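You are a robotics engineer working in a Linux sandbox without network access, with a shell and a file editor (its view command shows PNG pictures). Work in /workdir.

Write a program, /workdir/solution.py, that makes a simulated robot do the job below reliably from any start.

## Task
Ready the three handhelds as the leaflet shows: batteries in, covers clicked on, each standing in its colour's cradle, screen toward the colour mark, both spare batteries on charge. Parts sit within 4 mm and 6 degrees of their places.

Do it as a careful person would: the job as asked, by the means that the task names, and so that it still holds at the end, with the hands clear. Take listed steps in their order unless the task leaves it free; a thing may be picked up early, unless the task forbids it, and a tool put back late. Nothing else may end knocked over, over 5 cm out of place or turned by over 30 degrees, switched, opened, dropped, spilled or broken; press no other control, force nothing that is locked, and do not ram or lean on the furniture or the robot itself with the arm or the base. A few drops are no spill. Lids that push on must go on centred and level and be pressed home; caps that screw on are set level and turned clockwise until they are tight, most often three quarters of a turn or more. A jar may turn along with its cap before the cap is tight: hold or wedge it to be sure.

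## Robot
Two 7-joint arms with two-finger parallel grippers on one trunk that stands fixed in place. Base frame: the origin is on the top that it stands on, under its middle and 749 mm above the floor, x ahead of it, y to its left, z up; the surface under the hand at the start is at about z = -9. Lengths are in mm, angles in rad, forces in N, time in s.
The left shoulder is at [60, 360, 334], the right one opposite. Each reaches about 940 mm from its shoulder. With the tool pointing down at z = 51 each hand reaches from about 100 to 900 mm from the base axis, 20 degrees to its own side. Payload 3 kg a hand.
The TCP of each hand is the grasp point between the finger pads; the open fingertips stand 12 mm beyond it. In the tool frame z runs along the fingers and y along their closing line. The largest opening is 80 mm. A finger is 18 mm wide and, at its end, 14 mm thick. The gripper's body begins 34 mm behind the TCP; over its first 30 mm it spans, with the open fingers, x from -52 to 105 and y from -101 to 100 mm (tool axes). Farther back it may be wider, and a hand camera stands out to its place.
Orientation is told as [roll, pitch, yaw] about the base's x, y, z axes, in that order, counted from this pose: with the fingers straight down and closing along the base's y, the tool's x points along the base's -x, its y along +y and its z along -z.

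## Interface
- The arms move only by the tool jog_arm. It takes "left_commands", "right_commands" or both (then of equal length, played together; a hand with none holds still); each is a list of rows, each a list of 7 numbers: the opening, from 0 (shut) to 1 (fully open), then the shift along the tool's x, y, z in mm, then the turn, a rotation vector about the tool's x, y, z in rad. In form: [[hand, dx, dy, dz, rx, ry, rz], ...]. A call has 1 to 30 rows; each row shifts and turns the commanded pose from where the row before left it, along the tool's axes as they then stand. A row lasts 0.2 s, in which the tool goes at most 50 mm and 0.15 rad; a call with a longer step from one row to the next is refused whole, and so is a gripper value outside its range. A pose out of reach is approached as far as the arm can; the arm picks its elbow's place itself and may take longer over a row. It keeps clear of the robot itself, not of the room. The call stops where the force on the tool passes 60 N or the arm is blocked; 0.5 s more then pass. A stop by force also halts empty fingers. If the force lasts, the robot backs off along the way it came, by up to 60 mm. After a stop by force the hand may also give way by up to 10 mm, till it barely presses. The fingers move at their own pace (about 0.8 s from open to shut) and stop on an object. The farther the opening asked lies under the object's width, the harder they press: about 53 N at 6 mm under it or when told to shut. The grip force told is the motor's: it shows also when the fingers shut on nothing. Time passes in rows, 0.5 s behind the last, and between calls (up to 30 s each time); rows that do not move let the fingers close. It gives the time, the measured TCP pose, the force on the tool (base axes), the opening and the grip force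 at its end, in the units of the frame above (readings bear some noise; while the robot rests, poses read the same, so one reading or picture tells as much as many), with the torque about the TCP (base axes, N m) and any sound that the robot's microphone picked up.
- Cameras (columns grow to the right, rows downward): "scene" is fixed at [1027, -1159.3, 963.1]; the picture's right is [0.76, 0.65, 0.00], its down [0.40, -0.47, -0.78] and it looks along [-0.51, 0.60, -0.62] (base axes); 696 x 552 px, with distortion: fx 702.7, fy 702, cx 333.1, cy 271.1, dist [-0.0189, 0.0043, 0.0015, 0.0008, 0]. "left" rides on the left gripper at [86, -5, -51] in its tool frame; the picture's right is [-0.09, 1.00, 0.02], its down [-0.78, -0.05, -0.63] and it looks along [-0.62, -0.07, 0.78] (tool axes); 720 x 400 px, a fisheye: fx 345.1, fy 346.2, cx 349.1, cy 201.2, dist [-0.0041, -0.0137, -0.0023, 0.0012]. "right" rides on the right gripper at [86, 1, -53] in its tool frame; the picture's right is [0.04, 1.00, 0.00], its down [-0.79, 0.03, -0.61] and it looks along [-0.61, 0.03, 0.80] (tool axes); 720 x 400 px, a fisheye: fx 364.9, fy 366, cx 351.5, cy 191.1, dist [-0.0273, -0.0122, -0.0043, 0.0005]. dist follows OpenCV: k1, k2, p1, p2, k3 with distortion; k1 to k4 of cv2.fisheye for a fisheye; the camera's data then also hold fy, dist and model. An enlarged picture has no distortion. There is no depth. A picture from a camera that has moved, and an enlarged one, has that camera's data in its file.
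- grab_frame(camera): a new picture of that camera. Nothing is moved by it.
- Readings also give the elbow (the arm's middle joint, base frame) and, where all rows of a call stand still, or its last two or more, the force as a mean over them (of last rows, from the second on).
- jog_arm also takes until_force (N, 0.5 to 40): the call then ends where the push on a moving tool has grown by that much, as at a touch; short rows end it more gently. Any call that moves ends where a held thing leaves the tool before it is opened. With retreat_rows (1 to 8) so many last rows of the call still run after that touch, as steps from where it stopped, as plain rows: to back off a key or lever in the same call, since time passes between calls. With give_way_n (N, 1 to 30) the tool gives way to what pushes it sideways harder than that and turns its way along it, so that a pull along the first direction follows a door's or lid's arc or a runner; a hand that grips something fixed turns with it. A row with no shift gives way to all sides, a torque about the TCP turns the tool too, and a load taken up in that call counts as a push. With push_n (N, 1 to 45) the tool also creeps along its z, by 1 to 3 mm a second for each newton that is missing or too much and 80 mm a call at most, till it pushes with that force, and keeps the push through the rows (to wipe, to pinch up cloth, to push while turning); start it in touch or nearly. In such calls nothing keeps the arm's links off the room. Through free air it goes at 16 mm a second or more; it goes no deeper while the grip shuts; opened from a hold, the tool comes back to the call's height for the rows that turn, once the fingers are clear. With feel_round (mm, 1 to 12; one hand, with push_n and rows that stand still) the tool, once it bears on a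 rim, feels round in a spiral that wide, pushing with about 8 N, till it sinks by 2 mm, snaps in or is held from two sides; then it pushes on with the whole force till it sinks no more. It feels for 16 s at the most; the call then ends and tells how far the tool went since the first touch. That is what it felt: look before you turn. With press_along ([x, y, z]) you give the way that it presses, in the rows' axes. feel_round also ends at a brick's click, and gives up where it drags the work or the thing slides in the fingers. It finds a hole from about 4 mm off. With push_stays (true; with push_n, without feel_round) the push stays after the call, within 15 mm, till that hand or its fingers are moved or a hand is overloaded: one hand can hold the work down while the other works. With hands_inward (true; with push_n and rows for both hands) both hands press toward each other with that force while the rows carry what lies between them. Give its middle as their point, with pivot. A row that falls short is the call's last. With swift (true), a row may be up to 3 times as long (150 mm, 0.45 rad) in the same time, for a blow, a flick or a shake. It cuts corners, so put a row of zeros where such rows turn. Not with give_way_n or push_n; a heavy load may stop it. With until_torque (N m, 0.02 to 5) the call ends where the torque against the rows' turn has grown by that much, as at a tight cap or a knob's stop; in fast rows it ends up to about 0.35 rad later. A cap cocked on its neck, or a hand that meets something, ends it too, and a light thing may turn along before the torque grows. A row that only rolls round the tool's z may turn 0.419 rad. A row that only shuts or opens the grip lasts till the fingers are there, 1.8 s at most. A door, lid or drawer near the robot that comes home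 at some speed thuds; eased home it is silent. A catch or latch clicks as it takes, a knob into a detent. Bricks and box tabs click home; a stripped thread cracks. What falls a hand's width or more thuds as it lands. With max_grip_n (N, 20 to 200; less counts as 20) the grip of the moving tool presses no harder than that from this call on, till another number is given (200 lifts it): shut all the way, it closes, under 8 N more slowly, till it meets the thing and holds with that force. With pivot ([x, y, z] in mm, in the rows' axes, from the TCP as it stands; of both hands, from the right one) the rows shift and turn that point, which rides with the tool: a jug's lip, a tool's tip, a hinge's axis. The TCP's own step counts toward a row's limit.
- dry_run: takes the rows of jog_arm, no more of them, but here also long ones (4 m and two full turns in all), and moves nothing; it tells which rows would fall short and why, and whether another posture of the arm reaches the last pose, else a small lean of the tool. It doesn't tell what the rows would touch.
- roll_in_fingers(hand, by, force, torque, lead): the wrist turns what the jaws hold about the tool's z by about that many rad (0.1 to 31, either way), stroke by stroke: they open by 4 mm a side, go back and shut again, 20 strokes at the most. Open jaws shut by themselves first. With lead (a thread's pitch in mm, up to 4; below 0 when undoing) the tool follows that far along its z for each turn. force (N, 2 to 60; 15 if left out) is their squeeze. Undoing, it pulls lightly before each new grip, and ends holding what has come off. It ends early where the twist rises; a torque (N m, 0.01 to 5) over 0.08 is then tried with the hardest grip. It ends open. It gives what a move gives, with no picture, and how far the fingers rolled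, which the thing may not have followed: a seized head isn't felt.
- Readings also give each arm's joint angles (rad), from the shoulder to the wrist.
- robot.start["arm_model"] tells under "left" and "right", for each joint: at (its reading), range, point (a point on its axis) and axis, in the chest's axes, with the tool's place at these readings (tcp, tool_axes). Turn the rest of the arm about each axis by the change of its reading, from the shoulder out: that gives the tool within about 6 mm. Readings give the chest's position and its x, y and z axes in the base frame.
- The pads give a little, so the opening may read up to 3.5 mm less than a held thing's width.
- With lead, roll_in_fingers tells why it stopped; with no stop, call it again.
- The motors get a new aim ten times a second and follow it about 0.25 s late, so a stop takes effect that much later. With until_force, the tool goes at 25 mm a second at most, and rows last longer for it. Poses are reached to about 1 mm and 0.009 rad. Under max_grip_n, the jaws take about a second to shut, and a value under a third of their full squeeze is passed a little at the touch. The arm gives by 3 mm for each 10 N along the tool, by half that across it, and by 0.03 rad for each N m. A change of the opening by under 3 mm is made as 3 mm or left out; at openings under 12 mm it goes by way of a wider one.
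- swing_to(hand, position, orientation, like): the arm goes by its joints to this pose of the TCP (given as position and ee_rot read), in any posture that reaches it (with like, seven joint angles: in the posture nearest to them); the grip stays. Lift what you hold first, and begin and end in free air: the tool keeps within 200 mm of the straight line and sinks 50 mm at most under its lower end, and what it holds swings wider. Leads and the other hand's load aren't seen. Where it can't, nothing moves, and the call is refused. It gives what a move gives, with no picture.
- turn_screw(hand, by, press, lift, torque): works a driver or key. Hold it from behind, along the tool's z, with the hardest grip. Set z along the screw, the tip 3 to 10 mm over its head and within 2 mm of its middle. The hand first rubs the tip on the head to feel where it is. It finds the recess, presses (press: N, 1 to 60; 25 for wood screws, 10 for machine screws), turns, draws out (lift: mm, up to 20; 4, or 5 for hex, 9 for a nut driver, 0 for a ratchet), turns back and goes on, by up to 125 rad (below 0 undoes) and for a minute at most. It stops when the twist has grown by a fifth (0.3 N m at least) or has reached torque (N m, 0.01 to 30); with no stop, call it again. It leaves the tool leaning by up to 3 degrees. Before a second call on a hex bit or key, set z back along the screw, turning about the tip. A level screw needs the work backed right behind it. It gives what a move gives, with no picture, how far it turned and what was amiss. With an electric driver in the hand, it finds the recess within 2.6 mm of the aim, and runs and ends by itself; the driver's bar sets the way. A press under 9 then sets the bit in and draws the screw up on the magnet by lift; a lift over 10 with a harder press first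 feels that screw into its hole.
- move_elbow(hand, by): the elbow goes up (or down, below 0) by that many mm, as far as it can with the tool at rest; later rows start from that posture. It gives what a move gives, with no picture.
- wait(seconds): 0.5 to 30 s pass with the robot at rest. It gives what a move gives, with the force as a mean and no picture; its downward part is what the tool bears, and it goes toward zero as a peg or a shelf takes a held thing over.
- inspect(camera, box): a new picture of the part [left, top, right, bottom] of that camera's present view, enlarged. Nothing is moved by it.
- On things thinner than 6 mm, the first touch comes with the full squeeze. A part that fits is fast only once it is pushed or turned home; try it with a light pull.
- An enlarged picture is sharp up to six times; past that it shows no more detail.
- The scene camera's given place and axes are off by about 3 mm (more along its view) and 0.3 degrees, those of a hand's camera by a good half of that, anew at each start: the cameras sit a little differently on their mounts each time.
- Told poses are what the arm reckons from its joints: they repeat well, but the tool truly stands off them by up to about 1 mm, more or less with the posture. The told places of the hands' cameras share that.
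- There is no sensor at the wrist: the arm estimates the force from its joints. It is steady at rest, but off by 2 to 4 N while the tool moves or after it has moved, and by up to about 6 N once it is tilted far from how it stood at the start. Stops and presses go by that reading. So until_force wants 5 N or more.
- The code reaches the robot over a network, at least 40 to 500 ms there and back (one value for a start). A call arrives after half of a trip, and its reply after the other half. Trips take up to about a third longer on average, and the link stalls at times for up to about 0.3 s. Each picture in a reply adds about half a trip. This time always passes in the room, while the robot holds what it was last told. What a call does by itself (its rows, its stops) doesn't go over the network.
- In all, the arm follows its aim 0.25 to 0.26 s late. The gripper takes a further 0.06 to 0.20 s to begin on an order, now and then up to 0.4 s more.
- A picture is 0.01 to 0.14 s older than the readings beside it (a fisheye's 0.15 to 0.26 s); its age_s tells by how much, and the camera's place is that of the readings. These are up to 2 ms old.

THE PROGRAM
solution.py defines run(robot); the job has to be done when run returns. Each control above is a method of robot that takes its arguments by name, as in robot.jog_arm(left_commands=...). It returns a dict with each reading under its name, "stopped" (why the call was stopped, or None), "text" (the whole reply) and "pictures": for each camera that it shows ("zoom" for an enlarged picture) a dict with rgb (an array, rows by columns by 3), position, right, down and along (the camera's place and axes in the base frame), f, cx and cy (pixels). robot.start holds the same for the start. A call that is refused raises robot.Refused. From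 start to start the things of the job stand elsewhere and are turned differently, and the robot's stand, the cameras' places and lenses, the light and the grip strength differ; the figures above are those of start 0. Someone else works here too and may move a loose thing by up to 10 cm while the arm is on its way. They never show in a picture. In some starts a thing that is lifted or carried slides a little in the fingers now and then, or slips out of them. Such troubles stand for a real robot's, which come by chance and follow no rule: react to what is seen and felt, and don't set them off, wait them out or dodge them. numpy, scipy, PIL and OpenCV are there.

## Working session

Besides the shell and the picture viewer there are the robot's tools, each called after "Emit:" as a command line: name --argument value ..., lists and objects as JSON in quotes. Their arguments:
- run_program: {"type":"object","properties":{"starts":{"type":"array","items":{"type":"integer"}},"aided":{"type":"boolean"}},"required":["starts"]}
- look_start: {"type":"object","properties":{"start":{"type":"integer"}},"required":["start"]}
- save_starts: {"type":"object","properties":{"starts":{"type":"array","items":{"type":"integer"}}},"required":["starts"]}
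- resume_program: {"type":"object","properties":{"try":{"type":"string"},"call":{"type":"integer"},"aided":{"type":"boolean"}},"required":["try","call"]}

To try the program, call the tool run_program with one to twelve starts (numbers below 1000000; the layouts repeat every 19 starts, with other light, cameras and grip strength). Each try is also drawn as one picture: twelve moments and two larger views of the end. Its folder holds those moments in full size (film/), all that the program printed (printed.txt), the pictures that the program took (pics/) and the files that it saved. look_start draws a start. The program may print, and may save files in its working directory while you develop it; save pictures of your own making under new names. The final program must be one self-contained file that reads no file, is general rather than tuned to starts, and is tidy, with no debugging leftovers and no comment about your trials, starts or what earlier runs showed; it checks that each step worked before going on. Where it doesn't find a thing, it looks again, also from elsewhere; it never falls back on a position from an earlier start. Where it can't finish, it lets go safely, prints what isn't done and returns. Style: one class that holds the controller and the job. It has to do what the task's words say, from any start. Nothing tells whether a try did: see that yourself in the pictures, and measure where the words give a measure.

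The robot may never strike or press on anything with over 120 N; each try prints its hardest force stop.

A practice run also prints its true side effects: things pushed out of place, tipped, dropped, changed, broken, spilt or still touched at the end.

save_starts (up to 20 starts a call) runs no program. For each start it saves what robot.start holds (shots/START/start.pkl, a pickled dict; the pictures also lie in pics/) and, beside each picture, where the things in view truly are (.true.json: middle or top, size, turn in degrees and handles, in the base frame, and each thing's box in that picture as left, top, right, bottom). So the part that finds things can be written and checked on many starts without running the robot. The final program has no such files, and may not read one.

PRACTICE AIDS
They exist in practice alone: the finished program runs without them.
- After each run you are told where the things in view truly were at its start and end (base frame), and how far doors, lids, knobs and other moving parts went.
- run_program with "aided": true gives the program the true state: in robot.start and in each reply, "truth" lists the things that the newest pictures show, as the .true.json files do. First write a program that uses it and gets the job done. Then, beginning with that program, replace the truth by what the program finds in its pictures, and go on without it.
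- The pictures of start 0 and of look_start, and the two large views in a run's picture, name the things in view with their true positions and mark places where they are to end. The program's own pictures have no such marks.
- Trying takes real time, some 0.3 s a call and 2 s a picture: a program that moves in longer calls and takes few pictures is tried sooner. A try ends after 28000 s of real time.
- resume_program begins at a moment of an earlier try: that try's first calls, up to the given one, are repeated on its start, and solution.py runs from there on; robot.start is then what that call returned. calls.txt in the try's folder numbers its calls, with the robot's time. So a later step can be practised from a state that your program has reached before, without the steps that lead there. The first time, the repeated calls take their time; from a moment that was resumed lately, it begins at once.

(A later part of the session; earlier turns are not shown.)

```bash
cd /workdir && wc -l src/*.py && cat dev/build.sh && cat src/a_head.py src/b_robot_const.py src/c_shapes.py
```

```text
   18 src/a_head.py
   29 src/b_robot_const.py
   48 src/c_shapes.py
  130 src/d_geom.py
   76 src/e_things.py
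  255 src/e_vision.py
  232 src/f_arm.py
  210 src/g_look.py
  107 src/h_plan.py
  183 src/i_handle.py
   65 src/j_job.py
 1353 total
#!/bin/bash
# build.sh [tail.py]: development build;  build.sh final: without DEV lines
cd /workdir
if [ "$1" = final ]; then cat src/[a-z]_*.py | grep -v '# DEV$' > solution.py
else cat src/[a-z]_*.py > dev/lib.py; cat dev/lib.py $1 > solution.py; fi
python3 -m py_compile solution.py
"""Readies three handhelds: batteries in, covers on, into their cradles, spares on charge.

Lengths are in mm, angles in rad, forces in N. A pose is a 4 x 4 matrix in the base frame.
"""
import itertools
from types import SimpleNamespace

import cv2
import numpy as np
from scipy.sparse.csgraph import dijkstra
from scipy.spatial.transform import Rotation

LOG = open("log.txt", "w", buffering=1); np.set_printoptions(suppress=True, linewidth=200)  # DEV
def log(*words): print(*words, file=LOG)  # DEV
def dump(*data, count=[0]):  # DEV
    import pickle; count[0] += 1; thing, seen, view, spreads, blocks = data  # DEV
    lens = {**view.lens, "rgb": cv2.imencode(".jpg", view.lens["rgb"], [1, 97])[1]}  # DEV
    pickle.dump((thing, altered(seen, edges=None), altered(view, rgb=None, lens=lens), spreads, blocks), open(f"fit{count[0]:03d}.pkl", "wb")); return count[0]  # DEV
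# ---------------------------------------------------------------- the robot's shape

SIDE = {"left": -1.0, "right": 1.0}  # the left arm is the right one's mirror image
OTHER = {"left": "right", "right": "left"}
UPPER_ARM = np.array([82.5, 0.0, 316.0])
FOREARM = np.array([-82.5, 0.0, 384.0])
WRIST = np.array([-88.0, 0.0, 207.0])
FULL_OPENING = 80.0

# Balls (x, y, z, radius) that cover the right arm, in the frames after joints 1 to 6.
LINK_BALLS = [
    np.array(balls, float) for balls in (
        [(0, 0, -260, 78), (0, 0, -200, 64), (0, 0, -150, 60), (0, -30, -80, 60), (0, -70, 0, 60), (0, 0, 0, 60),
         (0, 70, 0, 60)],
        [(0, 30, 80, 60), (0, 0, 160, 60), (0, 0, 230, 60)],
        [(-50, 25, -45, 58), (0, 55, 0, 56), (0, -55, 0, 56)],
        [(-50, -25, 45, 58), (-82, 0, 95, 60), (-82, 0, 160, 60)],
        [(0, 45, -175, 48), (0, 80, -120, 36), (0, 90, -65, 38), (0, 72, 0, 58), (0, 0, 0, 54)],
        [(-88, 0, -35, 50), (-88, 0, 15, 50), (-88, 0, 70, 48)])]
COLUMN, UPPER, LOWER = slice(0, 7), slice(0, 10), slice(17, None)  # ranges of these balls
PALM_BALLS = np.array(
    [(x, y, -42, 8) for x in (-11, 11) for y in np.linspace(-93, 93, 13)]
    + [(0, y, -75, 31) for y in np.linspace(-72, 72, 6)]
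    + [(-48, y, z, 4) for y in (-12, 12) for z in (-52, -81)]
    + [(-15, -60, -115, 35), (0, 75, -105, 25), (62, 0, -72, 14)], float)
FINGER_BALLS = np.array(  # y counts from the pad's face
    [(x, y, z, 2) for x in (-7, 0, 7) for y in (2, 12) for z in (10, 2)]
    + [(0, 8, -6, 9), (0, 13, -16, 9), (0, 17, -26, 10)], float)

# ---------------------------------------------------------------- the things' shapes

COLOURS = {
    "table": (128, 128, 128), "grey": (120, 124, 132), "white": (195, 195, 195), "dark": (52, 53, 57),
    "hole": (70, 72, 75), "green": (40, 105, 60), "gold": (185, 140, 35), "any": (np.nan,) * 3,
    "red": (155, 48, 40), "yellow": (185, 150, 30), "blue": (40, 72, 155)}
HUES = {"red": (-40, 26), "yellow": (26, 75), "gold": (20, 75), "green": (95, 180), "blue": (190, 270)}
BODY_COLOURS = ("red", "yellow", "blue")
TONE_AXES = np.array([(0.25, 0.25, 0.25), (0.71, -0.71, 0), (0.41, 0.41, -0.82)], np.float32).T

# A shape is a list of boxes: colour, x from and to, y from and to, z from and to, edge rounding.
# All things share one scale, which is measured. A part's x runs from its gold end or its foot,
# and its z points up as it lies. A handheld's origin is under the middle of its bay.
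# The dock's x runs from the colour marks to the back, and its origin is under the middle cradle.
BATTERY_SEAT, COVER_SEAT, DOCK_TOP = 12.0, 13.9, 39.5
CRADLES, SLOTS = (90.4, 0.0, -90.4), (-165.8, -226.2)
CRADLE_DEPTH, SLOT_DEPTH = 27.0, 34.0
SHAPES = {
    "handheld": [
        ("body", -66.1, -29.2, -28, 28, 0.1, 22, 1.6), ("body", 29.2, 89.2, -28, 28, 0.1, 22, 1.6),
        ("dark", -29.2, 29.2, -28, 28, 0.1, 12, 0.6), ("dark", 48, 88.2, -22, 22, 22, 27.5, 1.4),
        *(("dark", *x, *y, 12, 22, 0.6) for x in ((-29.2, -12.2), (12.2, 29.2)) for y in ((-28, -18.9), (18.9, 28))),
        ("gold", -27.9, -19, -17.2, 17.2, 12, 12.1, 0), ("dark", -36, 80, -23, 23, 0, 0.1, 0)],
    "battery": [
        ("green", -18.4, 28, -18, 18, 0, 12, 1.3), ("gold", -28, -18.4, -18, 18, 0, 12, 1.3),
        ("white", -13.1, 23.1, -15.1, 15.1, 12, 12.05, 0), ("white", -13.1, 23.1, -15.1, 15.1, -0.05, 0, 0)],
    "cover": [
        ("dark", -36, 36, -25, 25, 7.7, 13.7, 0.85),
        *(("dark", -11, 11, *y, 0, 7.7, 0.85) for y in ((-24.8, -19.5), (19.5, 24.8)))],
    "dock": [
        ("grey", -35.2, 35.2, -263, 136, 0, DOCK_TOP, 0),
        *(("hole", -12, 12, y - 29, y + 29, DOCK_TOP, DOCK_TOP + 0.05, 0) for y in CRADLES),
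        *(("hole", -6.8, 6.8, y - 18.9, y + 18.9, DOCK_TOP, DOCK_TOP + 0.05, 0) for y in SLOTS)],
    "marks": [("body", -32.15, -17.2, -28, 28, DOCK_TOP, DOCK_TOP + 0.05, 0), ("body", -35.25, -35.2, -28, 28, 12, 33.7, 0)],
    "fingertips": [  # wide open, in the tool's frame; no edges are looked for around the colour "any"
        ("any", -8.8, 8.8, -40, 40, -5.5, 9.4, 0),
        *(("dark", -8.8, 8.8, *y, -5.5, 9.4, 0) for y in ((-49, -40), (40, 49))),
        *(("any", -8.8, 8.8, *y, -20, -5.5, 0) for y in ((-54, -46), (46, 54)))],
}

# How far a thing may be from where it is expected: along its axes, about them, and in size.
ON_TABLE = (8, 8, 0, 0, 0, 0.15, 0)
SEEN_CLOSELY = (6, 6, 1.5, 0, 0, 0.1, 0)
IN_SEAT = (2, 1.5, 2, 0.02, 0.05, 0.03, 0)
IN_FINGERS = (6, 2, 6, 0.03, 0.15, 0.03, 0)

HOVER = 70.0  # the hand looks from this height before it takes or places a part
```

```bash
cd /workdir && cat src/d_geom.py src/e_things.py
```

```text
# ---------------------------------------------------------------- geometry

def turn(axis, angle):
    """Rotation matrices about axis 0, 1 or 2 for an angle or an array of angles."""
    angle = np.asarray(angle, float)
    i, j = (axis + 1) % 3, (axis + 2) % 3
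    matrix = np.zeros(angle.shape + (3, 3))
    matrix[..., axis, axis] = 1.0
    matrix[..., i, i] = matrix[..., j, j] = np.cos(angle)
    matrix[..., j, i] = np.sin(angle)
    matrix[..., i, j] = -matrix[..., j, i]
    return matrix


def frame(position=(0.0, 0.0, 0.0), rotation=None):
    pose = np.eye(4)
    pose[:3, 3] = position
    if rotation is not None:
        pose[:3, :3] = rotation
    return pose


def inverse(pose):
    return frame(-pose[:3, :3].T @ pose[:3, 3], pose[:3, :3].T)


def carry(pose, points):
    return np.asarray(points, float) @ pose[:3, :3].T + pose[:3, 3]


def raised(pose, height):
    return frame((0.0, 0.0, height)) @ pose


def rotvec(matrix):
    return Rotation.from_matrix(matrix).as_rotvec()


def spin(vector):
    return Rotation.from_rotvec(vector).as_matrix()


def unit(vectors):
    return vectors / (np.linalg.norm(vectors, axis=-1, keepdims=True) + 1e-12)


def gap(first, second):
    """Distance and angle between two poses."""
    return (np.linalg.norm(first[:3, 3] - second[:3, 3]),
            np.linalg.norm(rotvec(first[:3, :3].T @ second[:3, :3])))


def block(pose, low, high):
    """An obstacle: the pose of a box's middle and its half sizes."""
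    low, high = np.array(low, float), np.array(high, float)
    return pose @ frame((low + high) / 2), (high - low) / 2


def clearance(centres, radii, blocks):
    """The least distance from each set of balls (..., n, 3) to any of the blocks."""
    least = np.full(centres.shape[:-2], 1e3)
    for pose, half in blocks:
        outside = np.abs((centres - pose[:3, 3]) @ pose[:3, :3]) - half
        distance = np.linalg.norm(np.maximum(outside, 0), axis=-1) + np.minimum(outside.max(-1), 0)
        least = np.minimum(least, (distance - radii).min(-1))
    return least


def ball_gap(first, first_radii, second, second_radii):
    """The least distance between two sets of balls."""
    square = ((first ** 2).sum(-1)[..., :, None] + (second ** 2).sum(-1)[..., None, :]
              - 2 * first @ np.swapaxes(second, -1, -2))
    return (np.sqrt(np.maximum(square, 0)) - first_radii[:, None] - second_radii).min((-1, -2))


DOWN = np.diag([-1.0, 1.0, -1.0])  # the tool's axes at zero roll, pitch and yaw
STAND = [  # the robot's feet, their plates and the mast between them
    *(block(frame((60, y, 0)), (-150, -88, 0), (-30, 88, 105)) for y in (-360, 360)),
    *(block(frame((60, y, 0)), (-168, -100, -20), (97, 100, 16)) for y in (-360, 360)),
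    *(block(frame((60, y, 0), turn(2, a)), (-78, -32, 0), (78, 32, 70))
      for y in (-360, 360) for a in np.arange(4) * np.pi / 4),
    *(block(frame(rotation=turn(2, a)), (-56, -24, -20), (56, 24, 75)) for a in np.arange(4) * np.pi / 4),
    block(frame(), (-105, -32, 70), (68, 32, 132)),
    block(frame((0, 0, 120), turn(1, -0.2)), (-24, -24, 0), (24, 24, 900))]


# ---------------------------------------------------------------- arm kinematics

def link_frames(hand, joints):
    """Rotation and origin of the frame after each joint; the last one is the tool's."""
    side, joints = SIDE[hand], np.asarray(joints, float)
    rotation = np.eye(3)
    origin = np.broadcast_to(np.array([60.0, -360.0 * side, 334.0]), joints.shape[:-1] + (3,))
    frames = []
    for index, reach in enumerate((None, None, UPPER_ARM, None, FOREARM, None, WRIST)):
        angle = joints[..., index]
        turned = rotation @ (turn(1, angle) if index % 2 else turn(2, side * angle))
        if reach is not None:
            origin = origin + (turned if index == 2 else rotation) @ reach
        rotation = turned
        frames.append((rotation, origin))
    return frames


def solve_arm(hand, pose, limits):
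    """All postures within the limits that reach a tool pose, sampled along the last joint."""
    side = SIDE[hand]
    q7 = np.tile(np.linspace(*limits[6], 144), 4)
    bend, flip = np.repeat([1, 1, -1, -1], 144), np.repeat([1, -1, 1, -1], 144)
    sixth = pose[:3, :3] @ turn(2, -side * q7)
    span = pose[:3, 3] - sixth @ WRIST - (60.0, -360.0 * side, 334.0)
    upper, fore = np.linalg.norm(UPPER_ARM), np.linalg.norm(FOREARM)
    crook = np.arctan2(UPPER_ARM[0], UPPER_ARM[2]) - np.arctan2(FOREARM[0], FOREARM[2])
    with np.errstate(invalid="ignore"):
        q4 = crook + np.arccos(((span ** 2).sum(1) - upper ** 2 - fore ** 2) / (2 * upper * fore))
        in_fourth = turn(1, -q4) @ UPPER_ARM + FOREARM
        in_sixth = np.einsum("nij,ni->nj", sixth, span)
        q6 = (bend * np.arccos(in_fourth[:, 2] / np.hypot(in_sixth[:, 0], in_sixth[:, 2]))
              - np.arctan2(in_sixth[:, 0], in_sixth[:, 2]))
    q6 = (q6 + np.pi) % (2 * np.pi) - np.pi
    in_fifth = np.einsum("nij,nj->ni", turn(1, q6), in_sixth)
    q5 = -np.arctan2(-in_fifth[:, 1], -in_fifth[:, 0])
    third = sixth @ turn(1, -q6) @ turn(2, -q5) @ turn(1, -q4)
    q1 = np.arctan2(flip * third[:, 1, 2], flip * third[:, 0, 2])
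    q2 = flip * np.arccos(np.clip(third[:, 2, 2], -1, 1))
    q3 = np.arctan2(flip * third[:, 2, 1], -flip * third[:, 2, 0])
    joints = np.stack([side * q1, q2, side * q3, q4, side * q5, q6, q7], 1)
    return joints[((joints >= limits[:, 0]) & (joints <= limits[:, 1])).all(1)]


# ---------------------------------------------------------------- things

def shape_of(kind, colour=None, y=0.0, z=0.0):
    return [(colour if name == "body" else name, *(np.array(sizes) + (0, 0, y, y, z, z, 0)))
            for name, *sizes in SHAPES[kind]]


def new_thing(kind, colour=None, scale=1.0, pose=None):
    """A thing of the job.

    attached holds the boxes of the things that it is put together with, and host the thing that it
    was put into. While a hand holds it, in_hand is its pose in that tool's frame.
    """
    return SimpleNamespace(kind=kind, colour=colour, name=f"{colour} {kind}" if colour else kind, scale=scale,
                           shape=shape_of(kind, colour), attached=[], host=None, pose=pose,
                           found=False, done=False, hand=None, in_hand=None)


def altered(thing, **changes):
    return SimpleNamespace(**{**vars(thing), **changes})


def bounds(thing):
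    boxes = np.array([box[1:7] for box in thing.shape + thing.attached]) * thing.scale
    return boxes[:, 0::2].min(0), boxes[:, 1::2].max(0)


def middle_of(thing):
    return carry(thing.pose, np.mean(bounds(thing), 0))


def points_of(thing, pose, spacing=30):
    """A grid of points that fills the box around a thing at a pose."""
    lines = (np.linspace(low, high, 2 + int((high - low) / spacing)) for low, high in zip(*bounds(thing)))
    return carry(pose, list(itertools.product(*lines)))


def hull_of(thing, margin=0.0):
    low, high = bounds(thing)
    return block(thing.pose, low - margin, high + margin)


def blocks_of(thing):
    return [block(thing.pose, *np.reshape(box[1:7], (3, 2)).T * thing.scale) for box in thing.shape]


def width_of(part, grasp):
    return np.ptp(points_of(part, inverse(grasp))[:, 1])


def grasp_at(x, pitch=0.0, yaw=0.0, floor=2.0):
    """A tool pose across a flat part, in the part's frame, with the fingers' lowest corner at the floor's height."""
    height = floor + 12 * np.cos(pitch) + 9 * abs(np.sin(pitch))
    return frame((x, 0, height), turn(1, pitch) @ turn(2, yaw) @ DOWN)


def level_grasps(part):
    """Grasps from straight above, at the middle, where a handheld's bay has gaps for the fingers."""
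    return [grasp_at(0, 0, yaw) for yaw in (0, np.pi)]


def upright_grasps(part):
    """Slanted grasps at the top end; they leave the hand above the dock when the part stands in it."""
    end = bounds(part)[1][0]
    if part.kind == "battery":
        return [grasp_at(end - 6, pitch, floor=1.5) for pitch in (0.87, 0.7)]
    return [grasp_at(end - 23, pitch, floor=floor) for pitch, floor in ((0.87, 3), (0.75, 4), (0.62, 5))]


def carrying_grasps(part):
    """Grasps to move a part from one place on the table to another."""
    places = (48, 70, -48) if part.kind == "handheld" else (0, 16, -16)
    return [grasp_at(x * part.scale, pitch * np.cos(yaw), yaw)
            for pitch in (0, 0.5, -0.25) for x in places for yaw in (0, np.pi)]
```

```bash
cd /workdir && cat src/e_vision.py
```

```text
# ---------------------------------------------------------------- pictures

def camera_pose(lens):
    return frame(lens["position"], Rotation.from_matrix(np.c_[lens["right"], lens["down"], lens["along"]]).as_matrix())


def project(lens, camera, points):
    """The pixels of points for a lens at a pose. Points outside its field go far off the picture."""
    x, y, z = np.moveaxis(carry(inverse(camera), points), -1, 0)
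    radius = np.hypot(x, y) + 1e-9
    angle = np.arctan2(radius, z)
    k = lens.get("dist", np.zeros(5))
    if lens.get("model") == "fisheye":
        stretch = angle * (1 + sum(k[i] * angle ** (2 * i + 2) for i in range(4))) / radius
        a, b = x * stretch, y * stretch
    else:
        x, y = x / np.maximum(z, 1e-3), y / np.maximum(z, 1e-3)
        square = x * x + y * y
        stretch = 1 + k[0] * square + k[1] * square ** 2 + k[4] * square ** 3
        a = x * stretch + 2 * k[2] * x * y + k[3] * (square + 2 * x * x)
        b = y * stretch + 2 * k[3] * x * y + k[2] * (square + 2 * y * y)
    pixels = np.stack([lens["f"] * a + lens["cx"], lens.get("fy", lens["f"]) * b + lens["cy"]], -1)
    return np.where((angle < 1.05)[..., None], pixels, -1e4)


def sample(image, pixels):
    """An image's values at pixels of shape (rows, columns, 2); NaN outside it."""
    pixels = pixels.astype(np.float32)
    return cv2.remap(image, pixels[..., 0], pixels[..., 1], cv2.INTER_LINEAR, borderValue=(np.nan,) * 4)


def tone(rgb):
    """Brightness and two colour components on a log scale, where a change of light is a mere shift."""
    return np.log(np.asarray(rgb, np.float32) + 8) @ TONE_AXES


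def entry(low, high, eye, ways):
    """Where rays from an eye enter boxes, as multiples of the rays' vectors; infinity for a miss."""
    ways = np.where(np.abs(ways) < 1e-9, 1e-9, ways)[:, None]
    near, far = (low - eye) / ways, (high - eye) / ways
    enter, leave = np.minimum(near, far).max(2), np.maximum(near, far).min(2)
    return np.where((enter <= leave) & (enter > 0), enter, np.inf)


def hidden(eye, points, blocks):
    """Which points lie behind one of the blocks."""
    behind = np.zeros(len(points), bool)
    for pose, half in blocks:
        local = inverse(pose)
        behind |= entry(-half, half, carry(local, eye), (points - eye) @ pose[:3, :3])[:, 0] < 1
    return behind


def outline(shape, own, eye, spacing):
    """Points where an eye sees the colour change along the edges of a shape's first own boxes, in the shape's frame.

    Gives the points, their edges' directions, the way outward, and the boxes seen inside and
    outside of them (-1 for the background).
    """
    sizes = np.array([box[1:] for box in shape])
    low, high, rounding = sizes[:, 0:6:2], sizes[:, 1:6:2], sizes[:, 6]
    points, alongs, corners, owners = [], [], [], []
    for owner, axis, first, second in itertools.product(range(own), range(3), (-1, 1), (-1, 1)):
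        corner = np.roll((0, first, second), axis)
        anchor = np.where(corner > 0, high[owner], low[owner])
        length = high[owner, axis] - low[owner, axis] - 2 * rounding[owner] - 2
        if ((eye - anchor) * corner > 0).sum() == 1 and length > 1:
            count = int(np.ceil(length / spacing))
            along = np.eye(3)[axis]
            points.append(anchor + np.outer(rounding[owner] + 1 + (np.arange(count) + 0.5) * length / count, along))
            alongs, corners, owners = alongs + [along] * count, corners + [corner] * count, owners + [owner] * count
    points, alongs, corners, owners = np.vstack(points), np.array(alongs), np.array(corners), np.array(owners)
    outward = unit(np.cross(alongs, points - eye))
    outward *= np.sign((outward * corners).sum(1))[:, None]
    seen = []
    for offset in (-0.8, 0.5, 1.6):
        depths = entry(low, high, eye, points + offset * outward - eye)
        seen.append(np.where(np.isfinite(depths.min(1)), depths.argmin(1), -1))
    colours = np.array([box[0] for box in shape] + ["table"])
    keep = (seen[0] == owners) & (colours[seen[1]] != colours[owners]) & (colours[seen[1]] == colours[seen[2]])
    points = points + rounding[owners, None] * (outward - corners)
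    return points[keep], alongs[keep], outward[keep], owners[keep], seen[1][keep]


def find_edges(view, thing, reach, blocks=()):
    """Looks, within reach mm of a thing's expected edges, for the colour steps that belong there."""
    eye, shape = view.camera[:3, 3], thing.shape + thing.attached
    local, along, outward, inner, outer = outline(shape, len(thing.shape), carry(inverse(thing.pose), eye) / thing.scale, 1.5)
    tones = tone([COLOURS[box[0]] for box in shape] + [COLOURS["table"]])
    expected = tones[inner] - tones[outer]
    points = carry(thing.pose, local * thing.scale)
    pixels, ahead, beside = (project(view.lens, view.camera, points + way @ thing.pose[:3, :3].T)
                             for way in (0 * along, along, outward))
    normals = unit(ahead - pixels) @ ((0, 1), (-1, 0))
    density = ((beside - pixels) * normals).sum(1)  # pixels for a mm
    normals, density = normals * np.sign(density)[:, None], np.abs(density)
    keep = ((pixels > 6) & (pixels < np.array(view.rgb.shape[1::-1]) - 7)).all(1)
    distinct = np.linalg.norm(expected, axis=1) > 0.2
    keep &= distinct & ~hidden(eye, points, blocks)
    edges = SimpleNamespace(view=view, local=local[keep], normals=normals[keep], density=density[keep],
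                            pixels=pixels[keep], found=np.zeros(keep.sum(), bool), count=distinct.sum())
    if not keep.any():
        return edges
    span = int(np.clip(reach * np.median(edges.density), 2, 90))
    offsets = np.arange(-span - 5, span + 6)
    profiles = sample(view.rgb, edges.pixels[:, None] + offsets[:, None] * edges.normals[:, None])
    levels, way = tone(profiles), unit(expected[keep])[:, None]
    steps = (levels[:, 2:-8] + levels[:, 3:-7] - levels[:, 7:-3] - levels[:, 8:-2]) / 2
    match = (steps * way).sum(2)
    match = np.nan_to_num(match - 0.4 * np.linalg.norm(steps - match[..., None] * way, axis=2))
    match /= np.linalg.norm(expected[keep], axis=1)[:, None]
    best = (np.tanh(1.5 * match) * (1 - 0.3 * np.abs(offsets[5:-5]) / span)).argmax(1)
    rows = np.arange(len(best))
    window = np.nan_to_num(profiles[rows[:, None], best[:, None] + np.arange(1, 10)])
    slopes = (np.diff(window, axis=1) * unit(window[:, -2] - window[:, 1])[:, None]).sum(2)
    slopes = np.maximum(slopes - 0.4 * slopes.max(1, keepdims=True), 0) + 1e-6
    shift = offsets[best + 5] + slopes @ (np.arange(8) - 3.5) / slopes.sum(1)
    edges.pixels = edges.pixels + shift[:, None] * edges.normals
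    edges.found = match[rows, best] > 0.22
    return edges


def edge_errors(edges, pose, scale):
    """How far, in mm, the edges found lie from those of a thing at this pose and of this size."""
    pixels = project(edges.view.lens, edges.view.camera, carry(pose, edges.local * scale))
    return ((pixels - edges.pixels) * edges.normals).sum(1) / edges.density


def settle(errors, start, spreads, tolerance, rounds=4):
    """Robust least squares by Gauss-Newton steps. Each unknown is held to zero by its spread; 0 fixes it."""
    values, spreads = np.array(start, float), np.array(spreads, float)
    free = np.flatnonzero(spreads)
    for _ in range(rounds):
        now = errors(values)
        slopes = np.array([(errors(values + 1e-3 * spreads * (np.arange(len(values)) == i)) - now) * 1e3 for i in free])
        weights = 1 / (1 + (now / tolerance) ** 2) ** 2 / (4 * tolerance ** 2)
        step = np.linalg.solve(slopes * weights @ slopes.T + np.eye(len(free)),
                               slopes @ (weights * now) + values[free] / spreads[free])
        values[free] -= step * spreads[free]
    return values


def fit(thing, views, spreads, reaches, blocks=()):
    """A copy of a thing, moved so that its edges lie on those in the views.

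    spreads tells how far it may be off: along and about its own axes, and in size. The copy's
    coverage is the share of its edges that should be in sight, and support the share of those that are there.
    """
    fitted, values = altered(thing), np.zeros(7)

    def placed(values):
        return thing.pose @ frame(values[:3], spin(values[3:6])), thing.scale * (1 + values[6])

    def errors(values):
        return np.concatenate([edge_errors(edges, *placed(values))[edges.found] for edges in fitted.edges])

    for reach in reaches:
        fitted.edges = [find_edges(view, fitted, reach, [*blocks, *view.blocks]) for view in views]
        pixel = 1 / np.median(np.concatenate([edges.density for edges in fitted.edges] + [[1.0]]))
        values = settle(errors, values, spreads, max(0.4 * reach, 0.6 * pixel))
        fitted.pose, fitted.scale = placed(values)
    expected = sum(len(edges.found) for edges in fitted.edges)
    close = (np.abs(errors(values)) < max(0.7, 1.2 * pixel)).sum()
    fitted.support, fitted.coverage = close / max(expected, 1), expected / max(sum(edges.count for edges in fitted.edges), 1)
    return fitted


def colour_maps(view, corner, counts, height, cell):
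    """A view laid on a level grid: for each colour, how much each cell looks like it."""
    cells = np.moveaxis(np.indices(counts), 0, -1) * cell + corner
    points = np.dstack([cells, np.full(counts, height)])
    rgb = sample(view.rgb, project(view.lens, view.camera, points))
    unseen = np.isnan(rgb[..., 0])
    hue, saturation, value = cv2.split(cv2.cvtColor(np.nan_to_num(rgb) / view.grey, cv2.COLOR_RGB2HSV))
    vivid = np.clip((saturation * value / (value + 0.1) - 0.2) / 0.12, 0, 1)
    maps = {name: vivid * ((hue - low) % 360 < high - low) for name, (low, high) in HUES.items()}
    maps["dark"] = (1 - vivid) * np.clip((0.74 - value) / 0.24, 0, 1)
    maps["hole"] = (1 - vivid) * np.clip((0.9 - value) / 0.3, 0, 1)
    maps["table"] = maps["grey"] = maps["white"] = 1 - vivid - maps["dark"]
    return {name: np.where(unseen, np.float32(0.3), likeness) for name, likeness in maps.items()}


def top_points(thing, rest):
    """Points on and closely around a thing that rests at a pose, grouped by the colour seen from above."""
    shape = thing.shape + thing.attached
    sizes = np.array([box[1:7] for box in shape]) * thing.scale
    corners = points_of(thing, rest)
    grid = np.array(list(itertools.product(*(np.arange(corners[:, i].min() - 13, corners[:, i].max() + 14, 2.0)
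                                             for i in (0, 1)), [0.0])))
    eye = carry(inverse(rest), (0, 0, 1e5))
    depths = entry(sizes[:, 0::2], sizes[:, 1::2], eye, carry(inverse(rest), grid) - eye)
    hit = np.isfinite(depths.min(1))
    grid[:, 2] = np.where(hit, 1e5 * (1 - depths.min(1)), corners[:, 2].mean())
    colours = np.where(hit, np.array([box[0] for box in shape])[depths.argmin(1)], "table")
    beside = np.maximum(corners.min(0) - grid, grid - corners.max(0))[:, :2].max(1)
    groups = {name: grid[(colours == name) & (hit | (beside > 4))] for name in sorted(set(colours))}
    return {name: np.random.default_rng(0).permutation(points)[:36] for name, points in groups.items()}


def spot(thing, view, rest, middle, radius, most):
    """Likely poses of a thing within a square of the table, best first, judged by colours alone."""
    cell, eye, groups = 2.0, view.camera[:3, 3], top_points(thing, rest)
    if thing.kind == "handheld":
        groups.pop("gold", None)  # the bay's wall may hide it
    key = next(name for name in (thing.colour, "green", "yellow", "dark") if name in groups)
    centre = groups[key].mean(0)
    border = radius + max(np.abs(points[:, :2] - centre[:2]).max() for points in groups.values()) + 40
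    corner, count = np.array(middle[:2]) - border, int(2 * border / cell)
    maps = colour_maps(view, corner, (count, count), centre[2], cell)
    spread = int(np.linalg.norm(groups[key][:, :2] - centre[:2], axis=1).mean() * 2.5 / cell) | 1
    nearby = cv2.blur((maps[key] > 0.5).astype(np.float32), (spread, spread))[::2, ::2]
    seeds = np.argwhere(nearby > (0.6 if key == "dark" else 0.06)) * 2 * cell + corner
    seeds = seeds[(np.abs(seeds - middle[:2]) < radius).all(1)].astype(np.float32)
    yaws = np.linspace(0, 2 * np.pi, 120 if thing.kind == "dock" else 36, endpoint=False)
    scores = np.ones((len(yaws), len(seeds)))
    for row, yaw in enumerate(yaws):
        alive = np.arange(len(seeds))
        for name, points in reversed(groups.items()):
            offsets = ((points - centre) @ turn(2, yaw).T)[:, :2]
            stretch = ((centre[2] - eye[2]) / (points[:, 2] - eye[2]))[:, None]
            index = (((seeds[alive, None] + offsets - eye[:2]) * stretch + eye[:2] - corner) / cell + 0.5).astype(int)
            scores[row, alive] *= maps[name].take(index[..., 0] * count + index[..., 1], mode="clip").mean(1)
            alive = alive[scores[row, alive] > 0.5 ** len(groups)]
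    best, poses = scores.max(0, initial=0) ** (1 / len(groups)), []
    while len(poses) < most and best.max(initial=0) > (0.75 if key == "dark" else 0.5):
        seed = best.argmax()
        poses.append(frame((*seeds[seed], 0), turn(2, yaws[scores[:, seed].argmax()])) @ frame((*-centre[:2], 0)) @ rest)
        best[np.linalg.norm(seeds - seeds[seed], axis=1) < 25] = 0
    return poses


def new_view(picture, camera, blocks=()):
    """A picture with its camera's pose, the blocks that hide parts of it, and the colour of its grey."""
    rgb = cv2.GaussianBlur(picture["rgb"].astype(np.float32), (0, 0), 0.7)
    pixels = rgb[::4, ::4].reshape(-1, 3)
    pixels = pixels[(pixels.min(1) > 0.65 * pixels.max(1)) & (pixels.sum(1) > 0.6 * np.median(pixels.sum(1)))]
    return SimpleNamespace(lens=picture, camera=camera, rgb=rgb, blocks=list(blocks), grey=np.median(pixels, axis=0))


def stereo_points(views, plane, size):
    """Points of a pattern that two views show near a plane, which spans size along its x and y."""
    grid = carry(plane, np.dstack([*np.meshgrid(*map(np.arange, size)), np.zeros(size[::-1])]))
    flat = [np.nan_to_num(sample(view.rgb, project(view.lens, view.camera, grid)).mean(2)) for view in views]
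    flat = [np.clip(128 * image / (cv2.GaussianBlur(image, (0, 0), 8) + 1), 0, 255).astype(np.uint8) for image in flat]
    first = cv2.goodFeaturesToTrack(flat[0], 1500, 0.01, 5)
    second, followed, _ = cv2.calcOpticalFlowPyrLK(*flat, first, None, winSize=(15, 15))
    back = cv2.calcOpticalFlowPyrLK(*flat[::-1], second, None, winSize=(15, 15))[0]
    sure = (followed[:, 0] > 0) & (np.linalg.norm(back - first, axis=2)[:, 0] < 0.5)
    eyes = [view.camera[:3, 3] for view in views]
    rays = [unit(carry(plane, np.pad(spots[sure, 0], ((0, 0), (0, 1)))) - eye) for spots, eye in zip((first, second), eyes)]
    across = np.cross(*rays)
    depths = (np.cross(eyes[1] - eyes[0], rays[1]) * across).sum(1) / (across ** 2).sum(1)
    return (eyes[0] + depths[:, None] * rays[0])[np.abs(unit(across) @ (eyes[1] - eyes[0])) < 1]
```

```bash
cd /workdir && cat src/f_arm.py
```

```text
class Setback(Exception):
    """A step didn't work; it may be tried again after a fresh look."""


class HandheldJob:
    """The controller of both arms, and the job that they do."""

    def __init__(self, robot):
        self.robot = robot
        self.reading = dict(robot.start)
        self.lenses = robot.start["pictures"]
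        self.limits = {hand: np.array(robot.start["arm_model"][hand]["range"]) for hand in SIDE}
        self.aim = {hand: self.tool(hand) for hand in SIDE}
        self.opening = {hand: FULL_OPENING for hand in SIDE}
        self.mount = {hand: inverse(self.tool(hand)) @ camera_pose(self.lenses[hand]) for hand in SIDE}
        self.mount_error = {camera: np.eye(4) for camera in self.lenses}
        self.table = -5.0  # its height, until the dock has been measured
        self.dock = new_thing("dock")
        self.parts = []
        self.walls, self.leaflet = [], []
        self.random = np.random.default_rng(0)

    # ------------------------------------------------------------ moving the arms

    def call(self, control, **arguments):
        reply = getattr(self.robot, control)(**arguments)
        self.reading.update({"heard": "", **reply})
        extra = [l for l in reply["text"].splitlines() if l.split(":")[0] not in self.robot.start and "joints allow" not in l and "mean force" not in l and "as much as was asked" not in l]; extra and log(f"    t={reply['clock']}", control, extra)  # DEV
        return reply

    def tool(self, hand):
        rotation = Rotation.from_euler("xyz", self.reading[hand + "_ee_rot"]).as_matrix() @ DOWN
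        return frame(self.reading[hand + "_position"], rotation)

    def joints(self, hand):
        return np.array(self.reading[hand + "_joint angles"])

    def force(self, hand):
        return np.array(self.reading[hand + "_force"])

    def held(self, hand):
        return next((part for part in self.parts if part.hand == hand), None)

    def glide(self, hand, *targets, step=25.0, rest=0, **options):
        """Moves the commanded pose along straight lines. Returns why it was stopped, or None."""
        rows, poses = [], [self.aim[hand]]
        for target in targets:
            begin = poses[-1]
            distance, angle = gap(begin, target)
            count = int(max(1, np.ceil(distance / step), np.ceil(angle / 0.12)))
            twist = rotvec(begin[:3, :3].T @ target[:3, :3])
            for share in np.arange(1, count + 1) / count:
                poses.append(frame(begin[:3, 3] + share * (target[:3, 3] - begin[:3, 3]),
                                   begin[:3, :3] @ spin(share * twist)))
        poses += [poses[-1]] * rest
        for before, after in zip(poses, poses[1:]):
            change = inverse(before) @ after
            rows.append([self.opening[hand] / FULL_OPENING, *change[:3, 3].tolist(), *rotvec(change[:3, :3]).tolist()])
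        for first in range(0, len(rows), 30):
            stopped = self.call("jog_arm", **{hand + "_commands": rows[first:first + 30]}, **options)["stopped"]
            if stopped:
                self.aim[hand] = self.point_reached(hand, poses[first:first + 31])
                return stopped
        self.aim[hand] = poses[-1]
        return None

    def point_reached(self, hand, poses):
        """The commanded pose after a stop: the point of the path that is nearest to the tool."""
        here, nearest = self.tool(hand)[:3, 3], []
        for before, after in zip(poses, poses[1:]):
            way = after[:3, 3] - before[:3, 3]
            share = np.clip((here - before[:3, 3]) @ way / (way @ way + 1e-9), 0, 1)
            nearest.append(frame(before[:3, 3] + share * way, (after if share > 0.5 else before)[:3, :3]))
        return min(nearest, key=lambda pose: np.linalg.norm(pose[:3, 3] - here))

    def grip(self, hand, opening, **options):
        self.opening[hand] = float(np.clip(opening, 0, FULL_OPENING))
        self.glide(hand, self.aim[hand], **options)
        return self.reading[hand + "_opening"]

    def swing(self, hand, goal):
        """Takes the arm to a posture on a way that is clear of the room and of the robot."""
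        barred = []
        for _ in range(5):
            way = self.find_way(hand, goal, barred)
            try:
                for leg in zip(way, way[1:]):
                    self.swing_leg(hand, *leg)
                return
            except self.robot.Refused as refusal:
                log("   refused", refusal, np.round(leg, 2).tolist())  # DEV
                barred.append(leg)
        raise Setback(f"the {hand} arm refuses the way")

    def swing_leg(self, hand, begin, end):
        rotations, places = link_frames(hand, np.linspace(begin, end, 13))[-1]
        straying = np.linalg.norm(places - np.linspace(places[0], places[-1], 13), axis=1).max()
        if straying > 150 or places[:, 2].min() < min(places[0, 2], places[-1, 2]) - 35:
            self.swing_leg(hand, begin, (begin + end) / 2)
            self.swing_leg(hand, (begin + end) / 2, end)
            return
        orientation = Rotation.from_matrix(rotations[-1] @ DOWN).as_euler("xyz")
        reply = self.call("swing_to", hand=hand, position=places[-1].tolist(), orientation=orientation.tolist(),
                          like=end.tolist())
        self.aim[hand] = frame(places[-1], rotations[-1])
        if np.abs(self.joints(hand) - end).max() > 0.1: log("   posture off", np.round(end, 2), np.round(self.joints(hand), 2))  # DEV
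        if reply["stopped"] or gap(self.aim[hand], self.tool(hand))[0] > 8:
            self.aim[hand] = self.tool(hand)
            raise Setback(f"the {hand} arm was stopped on its way: {reply['stopped']}")

    def park(self, hand):
        """Folds the arm up high over its own foot."""
        folded = np.array([(swivel, -0.9, 0.0, 2.1, 0.0, 1.94, -0.3) for swivel in (0.0, 0.4, -0.4, 0.8, -0.8)])
        posture = folded[np.minimum(self.travel_gap(hand, folded), 40).argmax()]
        if np.abs(self.joints(hand) - posture)[1:6].max() > 0.2:
            self.swing(hand, posture)

    # ------------------------------------------------------------ keeping clear

    def obstacles(self, *ignored):
        """The room as blocks, with the parts that lie or stand in it."""
        blocks = [block(frame(), (-2e3, -2e3, -500), (2e3, 2e3, self.table)), *STAND, *self.walls, *self.leaflet]
        return blocks + self.hulls(*ignored)

    def obstacles_at(self, part, host):
        """The room for a hand that works on a part, with the part's host, if any, in full detail."""
        return self.obstacles(part, host) + (blocks_of(host) if host else [])

    def hulls(self, *ignored):
        return [hull_of(thing) for thing in [self.dock, *self.parts]
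                if thing.found and thing.hand is None and not any(thing is other for other in ignored)]

    def tool_balls(self, hand, opening, load=None):
        """Balls that cover the hand, in the tool's frame, with the part that it holds."""
        fingers = FINGER_BALLS + (0, opening / 2, 0, 0)
        balls = [fingers, fingers * (1, -1, 1, 1), PALM_BALLS * (1, SIDE[hand], 1, 1),
                 [(*carry(self.mount[hand], (0, 0, -12)), 21)]]
        if load is not None:
            balls.append(np.pad(points_of(load, load.in_hand), ((0, 0), (0, 1))))
        return np.vstack(balls)

    def body_balls(self, hand, joints, tool_balls):
        """Centres and radii of the balls of the arm and of the hand, for any number of postures."""
        sets = [balls * (1, SIDE[hand], 1, 1) for balls in LINK_BALLS] + [tool_balls]
        centres = [balls[:, :3] @ np.swapaxes(rotation, -1, -2) + origin[..., None, :]
                   for balls, (rotation, origin) in zip(sets, link_frames(hand, joints))]
        return np.concatenate(centres[:-1], -2), np.vstack(sets[:-1])[:, 3], centres[-1], tool_balls[:, 3]

    def arm_gap(self, hand, joints, tool_balls, blocks):
        """How far the links stay from the room, and the wrist and the hand from the arm's own column."""
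        arm, arm_radii, tool, tool_radii = self.body_balls(hand, joints, tool_balls)
        return np.minimum.reduce([
            clearance(arm[..., 7:, :], arm_radii[7:], blocks),
            ball_gap(arm[..., UPPER, :], arm_radii[UPPER], tool, tool_radii),
            ball_gap(arm[..., COLUMN, :], arm_radii[COLUMN], arm[..., LOWER, :], arm_radii[LOWER]) + 10])

    def travel_gap(self, hand, joints):
        """How far the whole arm with its load stays from everything, the other arm included."""
        other, blocks = OTHER[hand], self.obstacles()
        tool_balls = self.tool_balls(hand, self.reading[hand + "_opening"], self.held(hand))
        arm, arm_radii, tool, tool_radii = self.body_balls(hand, joints, tool_balls)
        far = self.body_balls(other, self.joints(other), np.array([[0, 0, -50, 115.0]]))
        return np.minimum.reduce([
            self.arm_gap(hand, joints, tool_balls, blocks), clearance(tool, tool_radii, blocks),
            ball_gap(np.concatenate([arm, tool], -2), np.r_[arm_radii, tool_radii],
                     np.vstack([far[0], far[2]]), np.r_[far[1], far[3]]) - 20])

    def find_way(self, hand, goal, barred):
        """The shortest chain of postures to the goal whose legs, straight in the joints, are clear."""
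        begin, limits = self.joints(hand), self.limits[hand]
        nodes = [begin, goal]
        for posture, height in itertools.product((begin, goal), (60, 150, 280)):
            rotation, place = link_frames(hand, posture)[-1]
            above = solve_arm(hand, raised(frame(place, rotation), height), limits)
            if len(above):
                nodes.append(above[np.linalg.norm(above - posture, axis=1).argmin()])
        between = begin + self.random.random((60, 1)) * (goal - begin) + self.random.normal(0, 0.25, (60, 7))
        between[:, 1:6] += self.random.random((60, 1)) * ((-0.3, 0, 2.2, 0, 1.24) - between[:, 1:6])
        nodes = np.vstack([nodes, np.clip(between, limits[:, 0] + 0.05, limits[:, 1] - 0.05)])
        room = self.travel_gap(hand, nodes)
        keep = (room > min(30, *room[:2])) | (np.arange(len(nodes)) < 2)
        nodes, room = nodes[keep], room[keep]
        lengths = np.linalg.norm((nodes[:, None] - nodes) * (1, 1.5, 1, 1, 0.7, 0.7, 0.3), axis=2) + 0.3
        for leg in barred:
            lengths[np.ix_(*(np.abs(nodes - end).max(1) < 0.1 for end in leg))] = np.inf
        for _ in range(300):
            costs, before = dijkstra(lengths, indices=0, return_predecessors=True)
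            if not np.isfinite(costs[1]):
                break
            chain = [1]
            while chain[0]:
                chain.insert(0, before[chain[0]])
            for a, b in zip(chain, chain[1:]):
                path = np.linspace(nodes[a], nodes[b], 6 + int(lengths[a, b] * 16))
                places = link_frames(hand, path)[-1][1]
                needed = [room[end] - 3 + 0.15 * np.linalg.norm(places - places[i], axis=1) for end, i in ((a, 0), (b, -1))]
                if (self.travel_gap(hand, path) < np.minimum(30, np.minimum(*needed))).any():
                    lengths[a, b] = lengths[b, a] = np.inf
                    break
            else:
                return nodes[chain]
        raise Setback(f"no clear way for the {hand} arm")

    def postures(self, hand, poses, tool_balls, blocks):
        """Postures at the first of a chain of tool poses from which the arm can follow it, and their costs."""
        limits, onward = self.limits[hand], None
        for pose in reversed(poses):
            joints = solve_arm(hand, pose, limits)
            margin = np.minimum(joints - limits[:, 0], limits[:, 1] - joints)
            room = self.arm_gap(hand, joints, tool_balls, blocks) if len(joints) else np.zeros(0)
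            elbow = link_frames(hand, joints)[2][1][:, 2]
            costs = (1.5 * np.exp(-margin / 0.12).sum(1) + 2.5 * np.exp(-room / 25) + np.clip(450 - elbow, 0, None) / 200
                     + 0.2 * np.abs(joints[:, [2, 4]]).sum(1) + 3 * np.clip(1.0 - joints[:, 3], 0, None))
            costs[(room < 8) | (margin.min(1) < 0.03) | (joints[:, 3] < 0.65)] = np.inf
            if onward is not None:
                jump = np.abs(joints[:, None] - onward[0]).max(2)
                costs += np.where(jump < 0.7, onward[1] + jump, np.inf).min(1)
            onward = joints[np.isfinite(costs)], costs[np.isfinite(costs)]
            if not len(onward[0]):
                break
        return onward[0], onward[1] / len(poses)

    def go(self, hand, poses, blocks):
        """Parks the other arm and swings to the first of the poses, in a posture that reaches the others too."""
        self.park(OTHER[hand])
        joints, costs = self.postures(hand, poses, self.tool_balls(hand, self.opening[hand]), blocks)
        if not len(joints):
            raise Setback(f"the {hand} arm can't reach")
        costs = costs + 0.5 * np.linalg.norm(joints - self.joints(hand), axis=1)
        self.swing(hand, joints[(costs + 0.1 * np.clip(20 - self.travel_gap(hand, joints), 0, None)).argmin()])
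```

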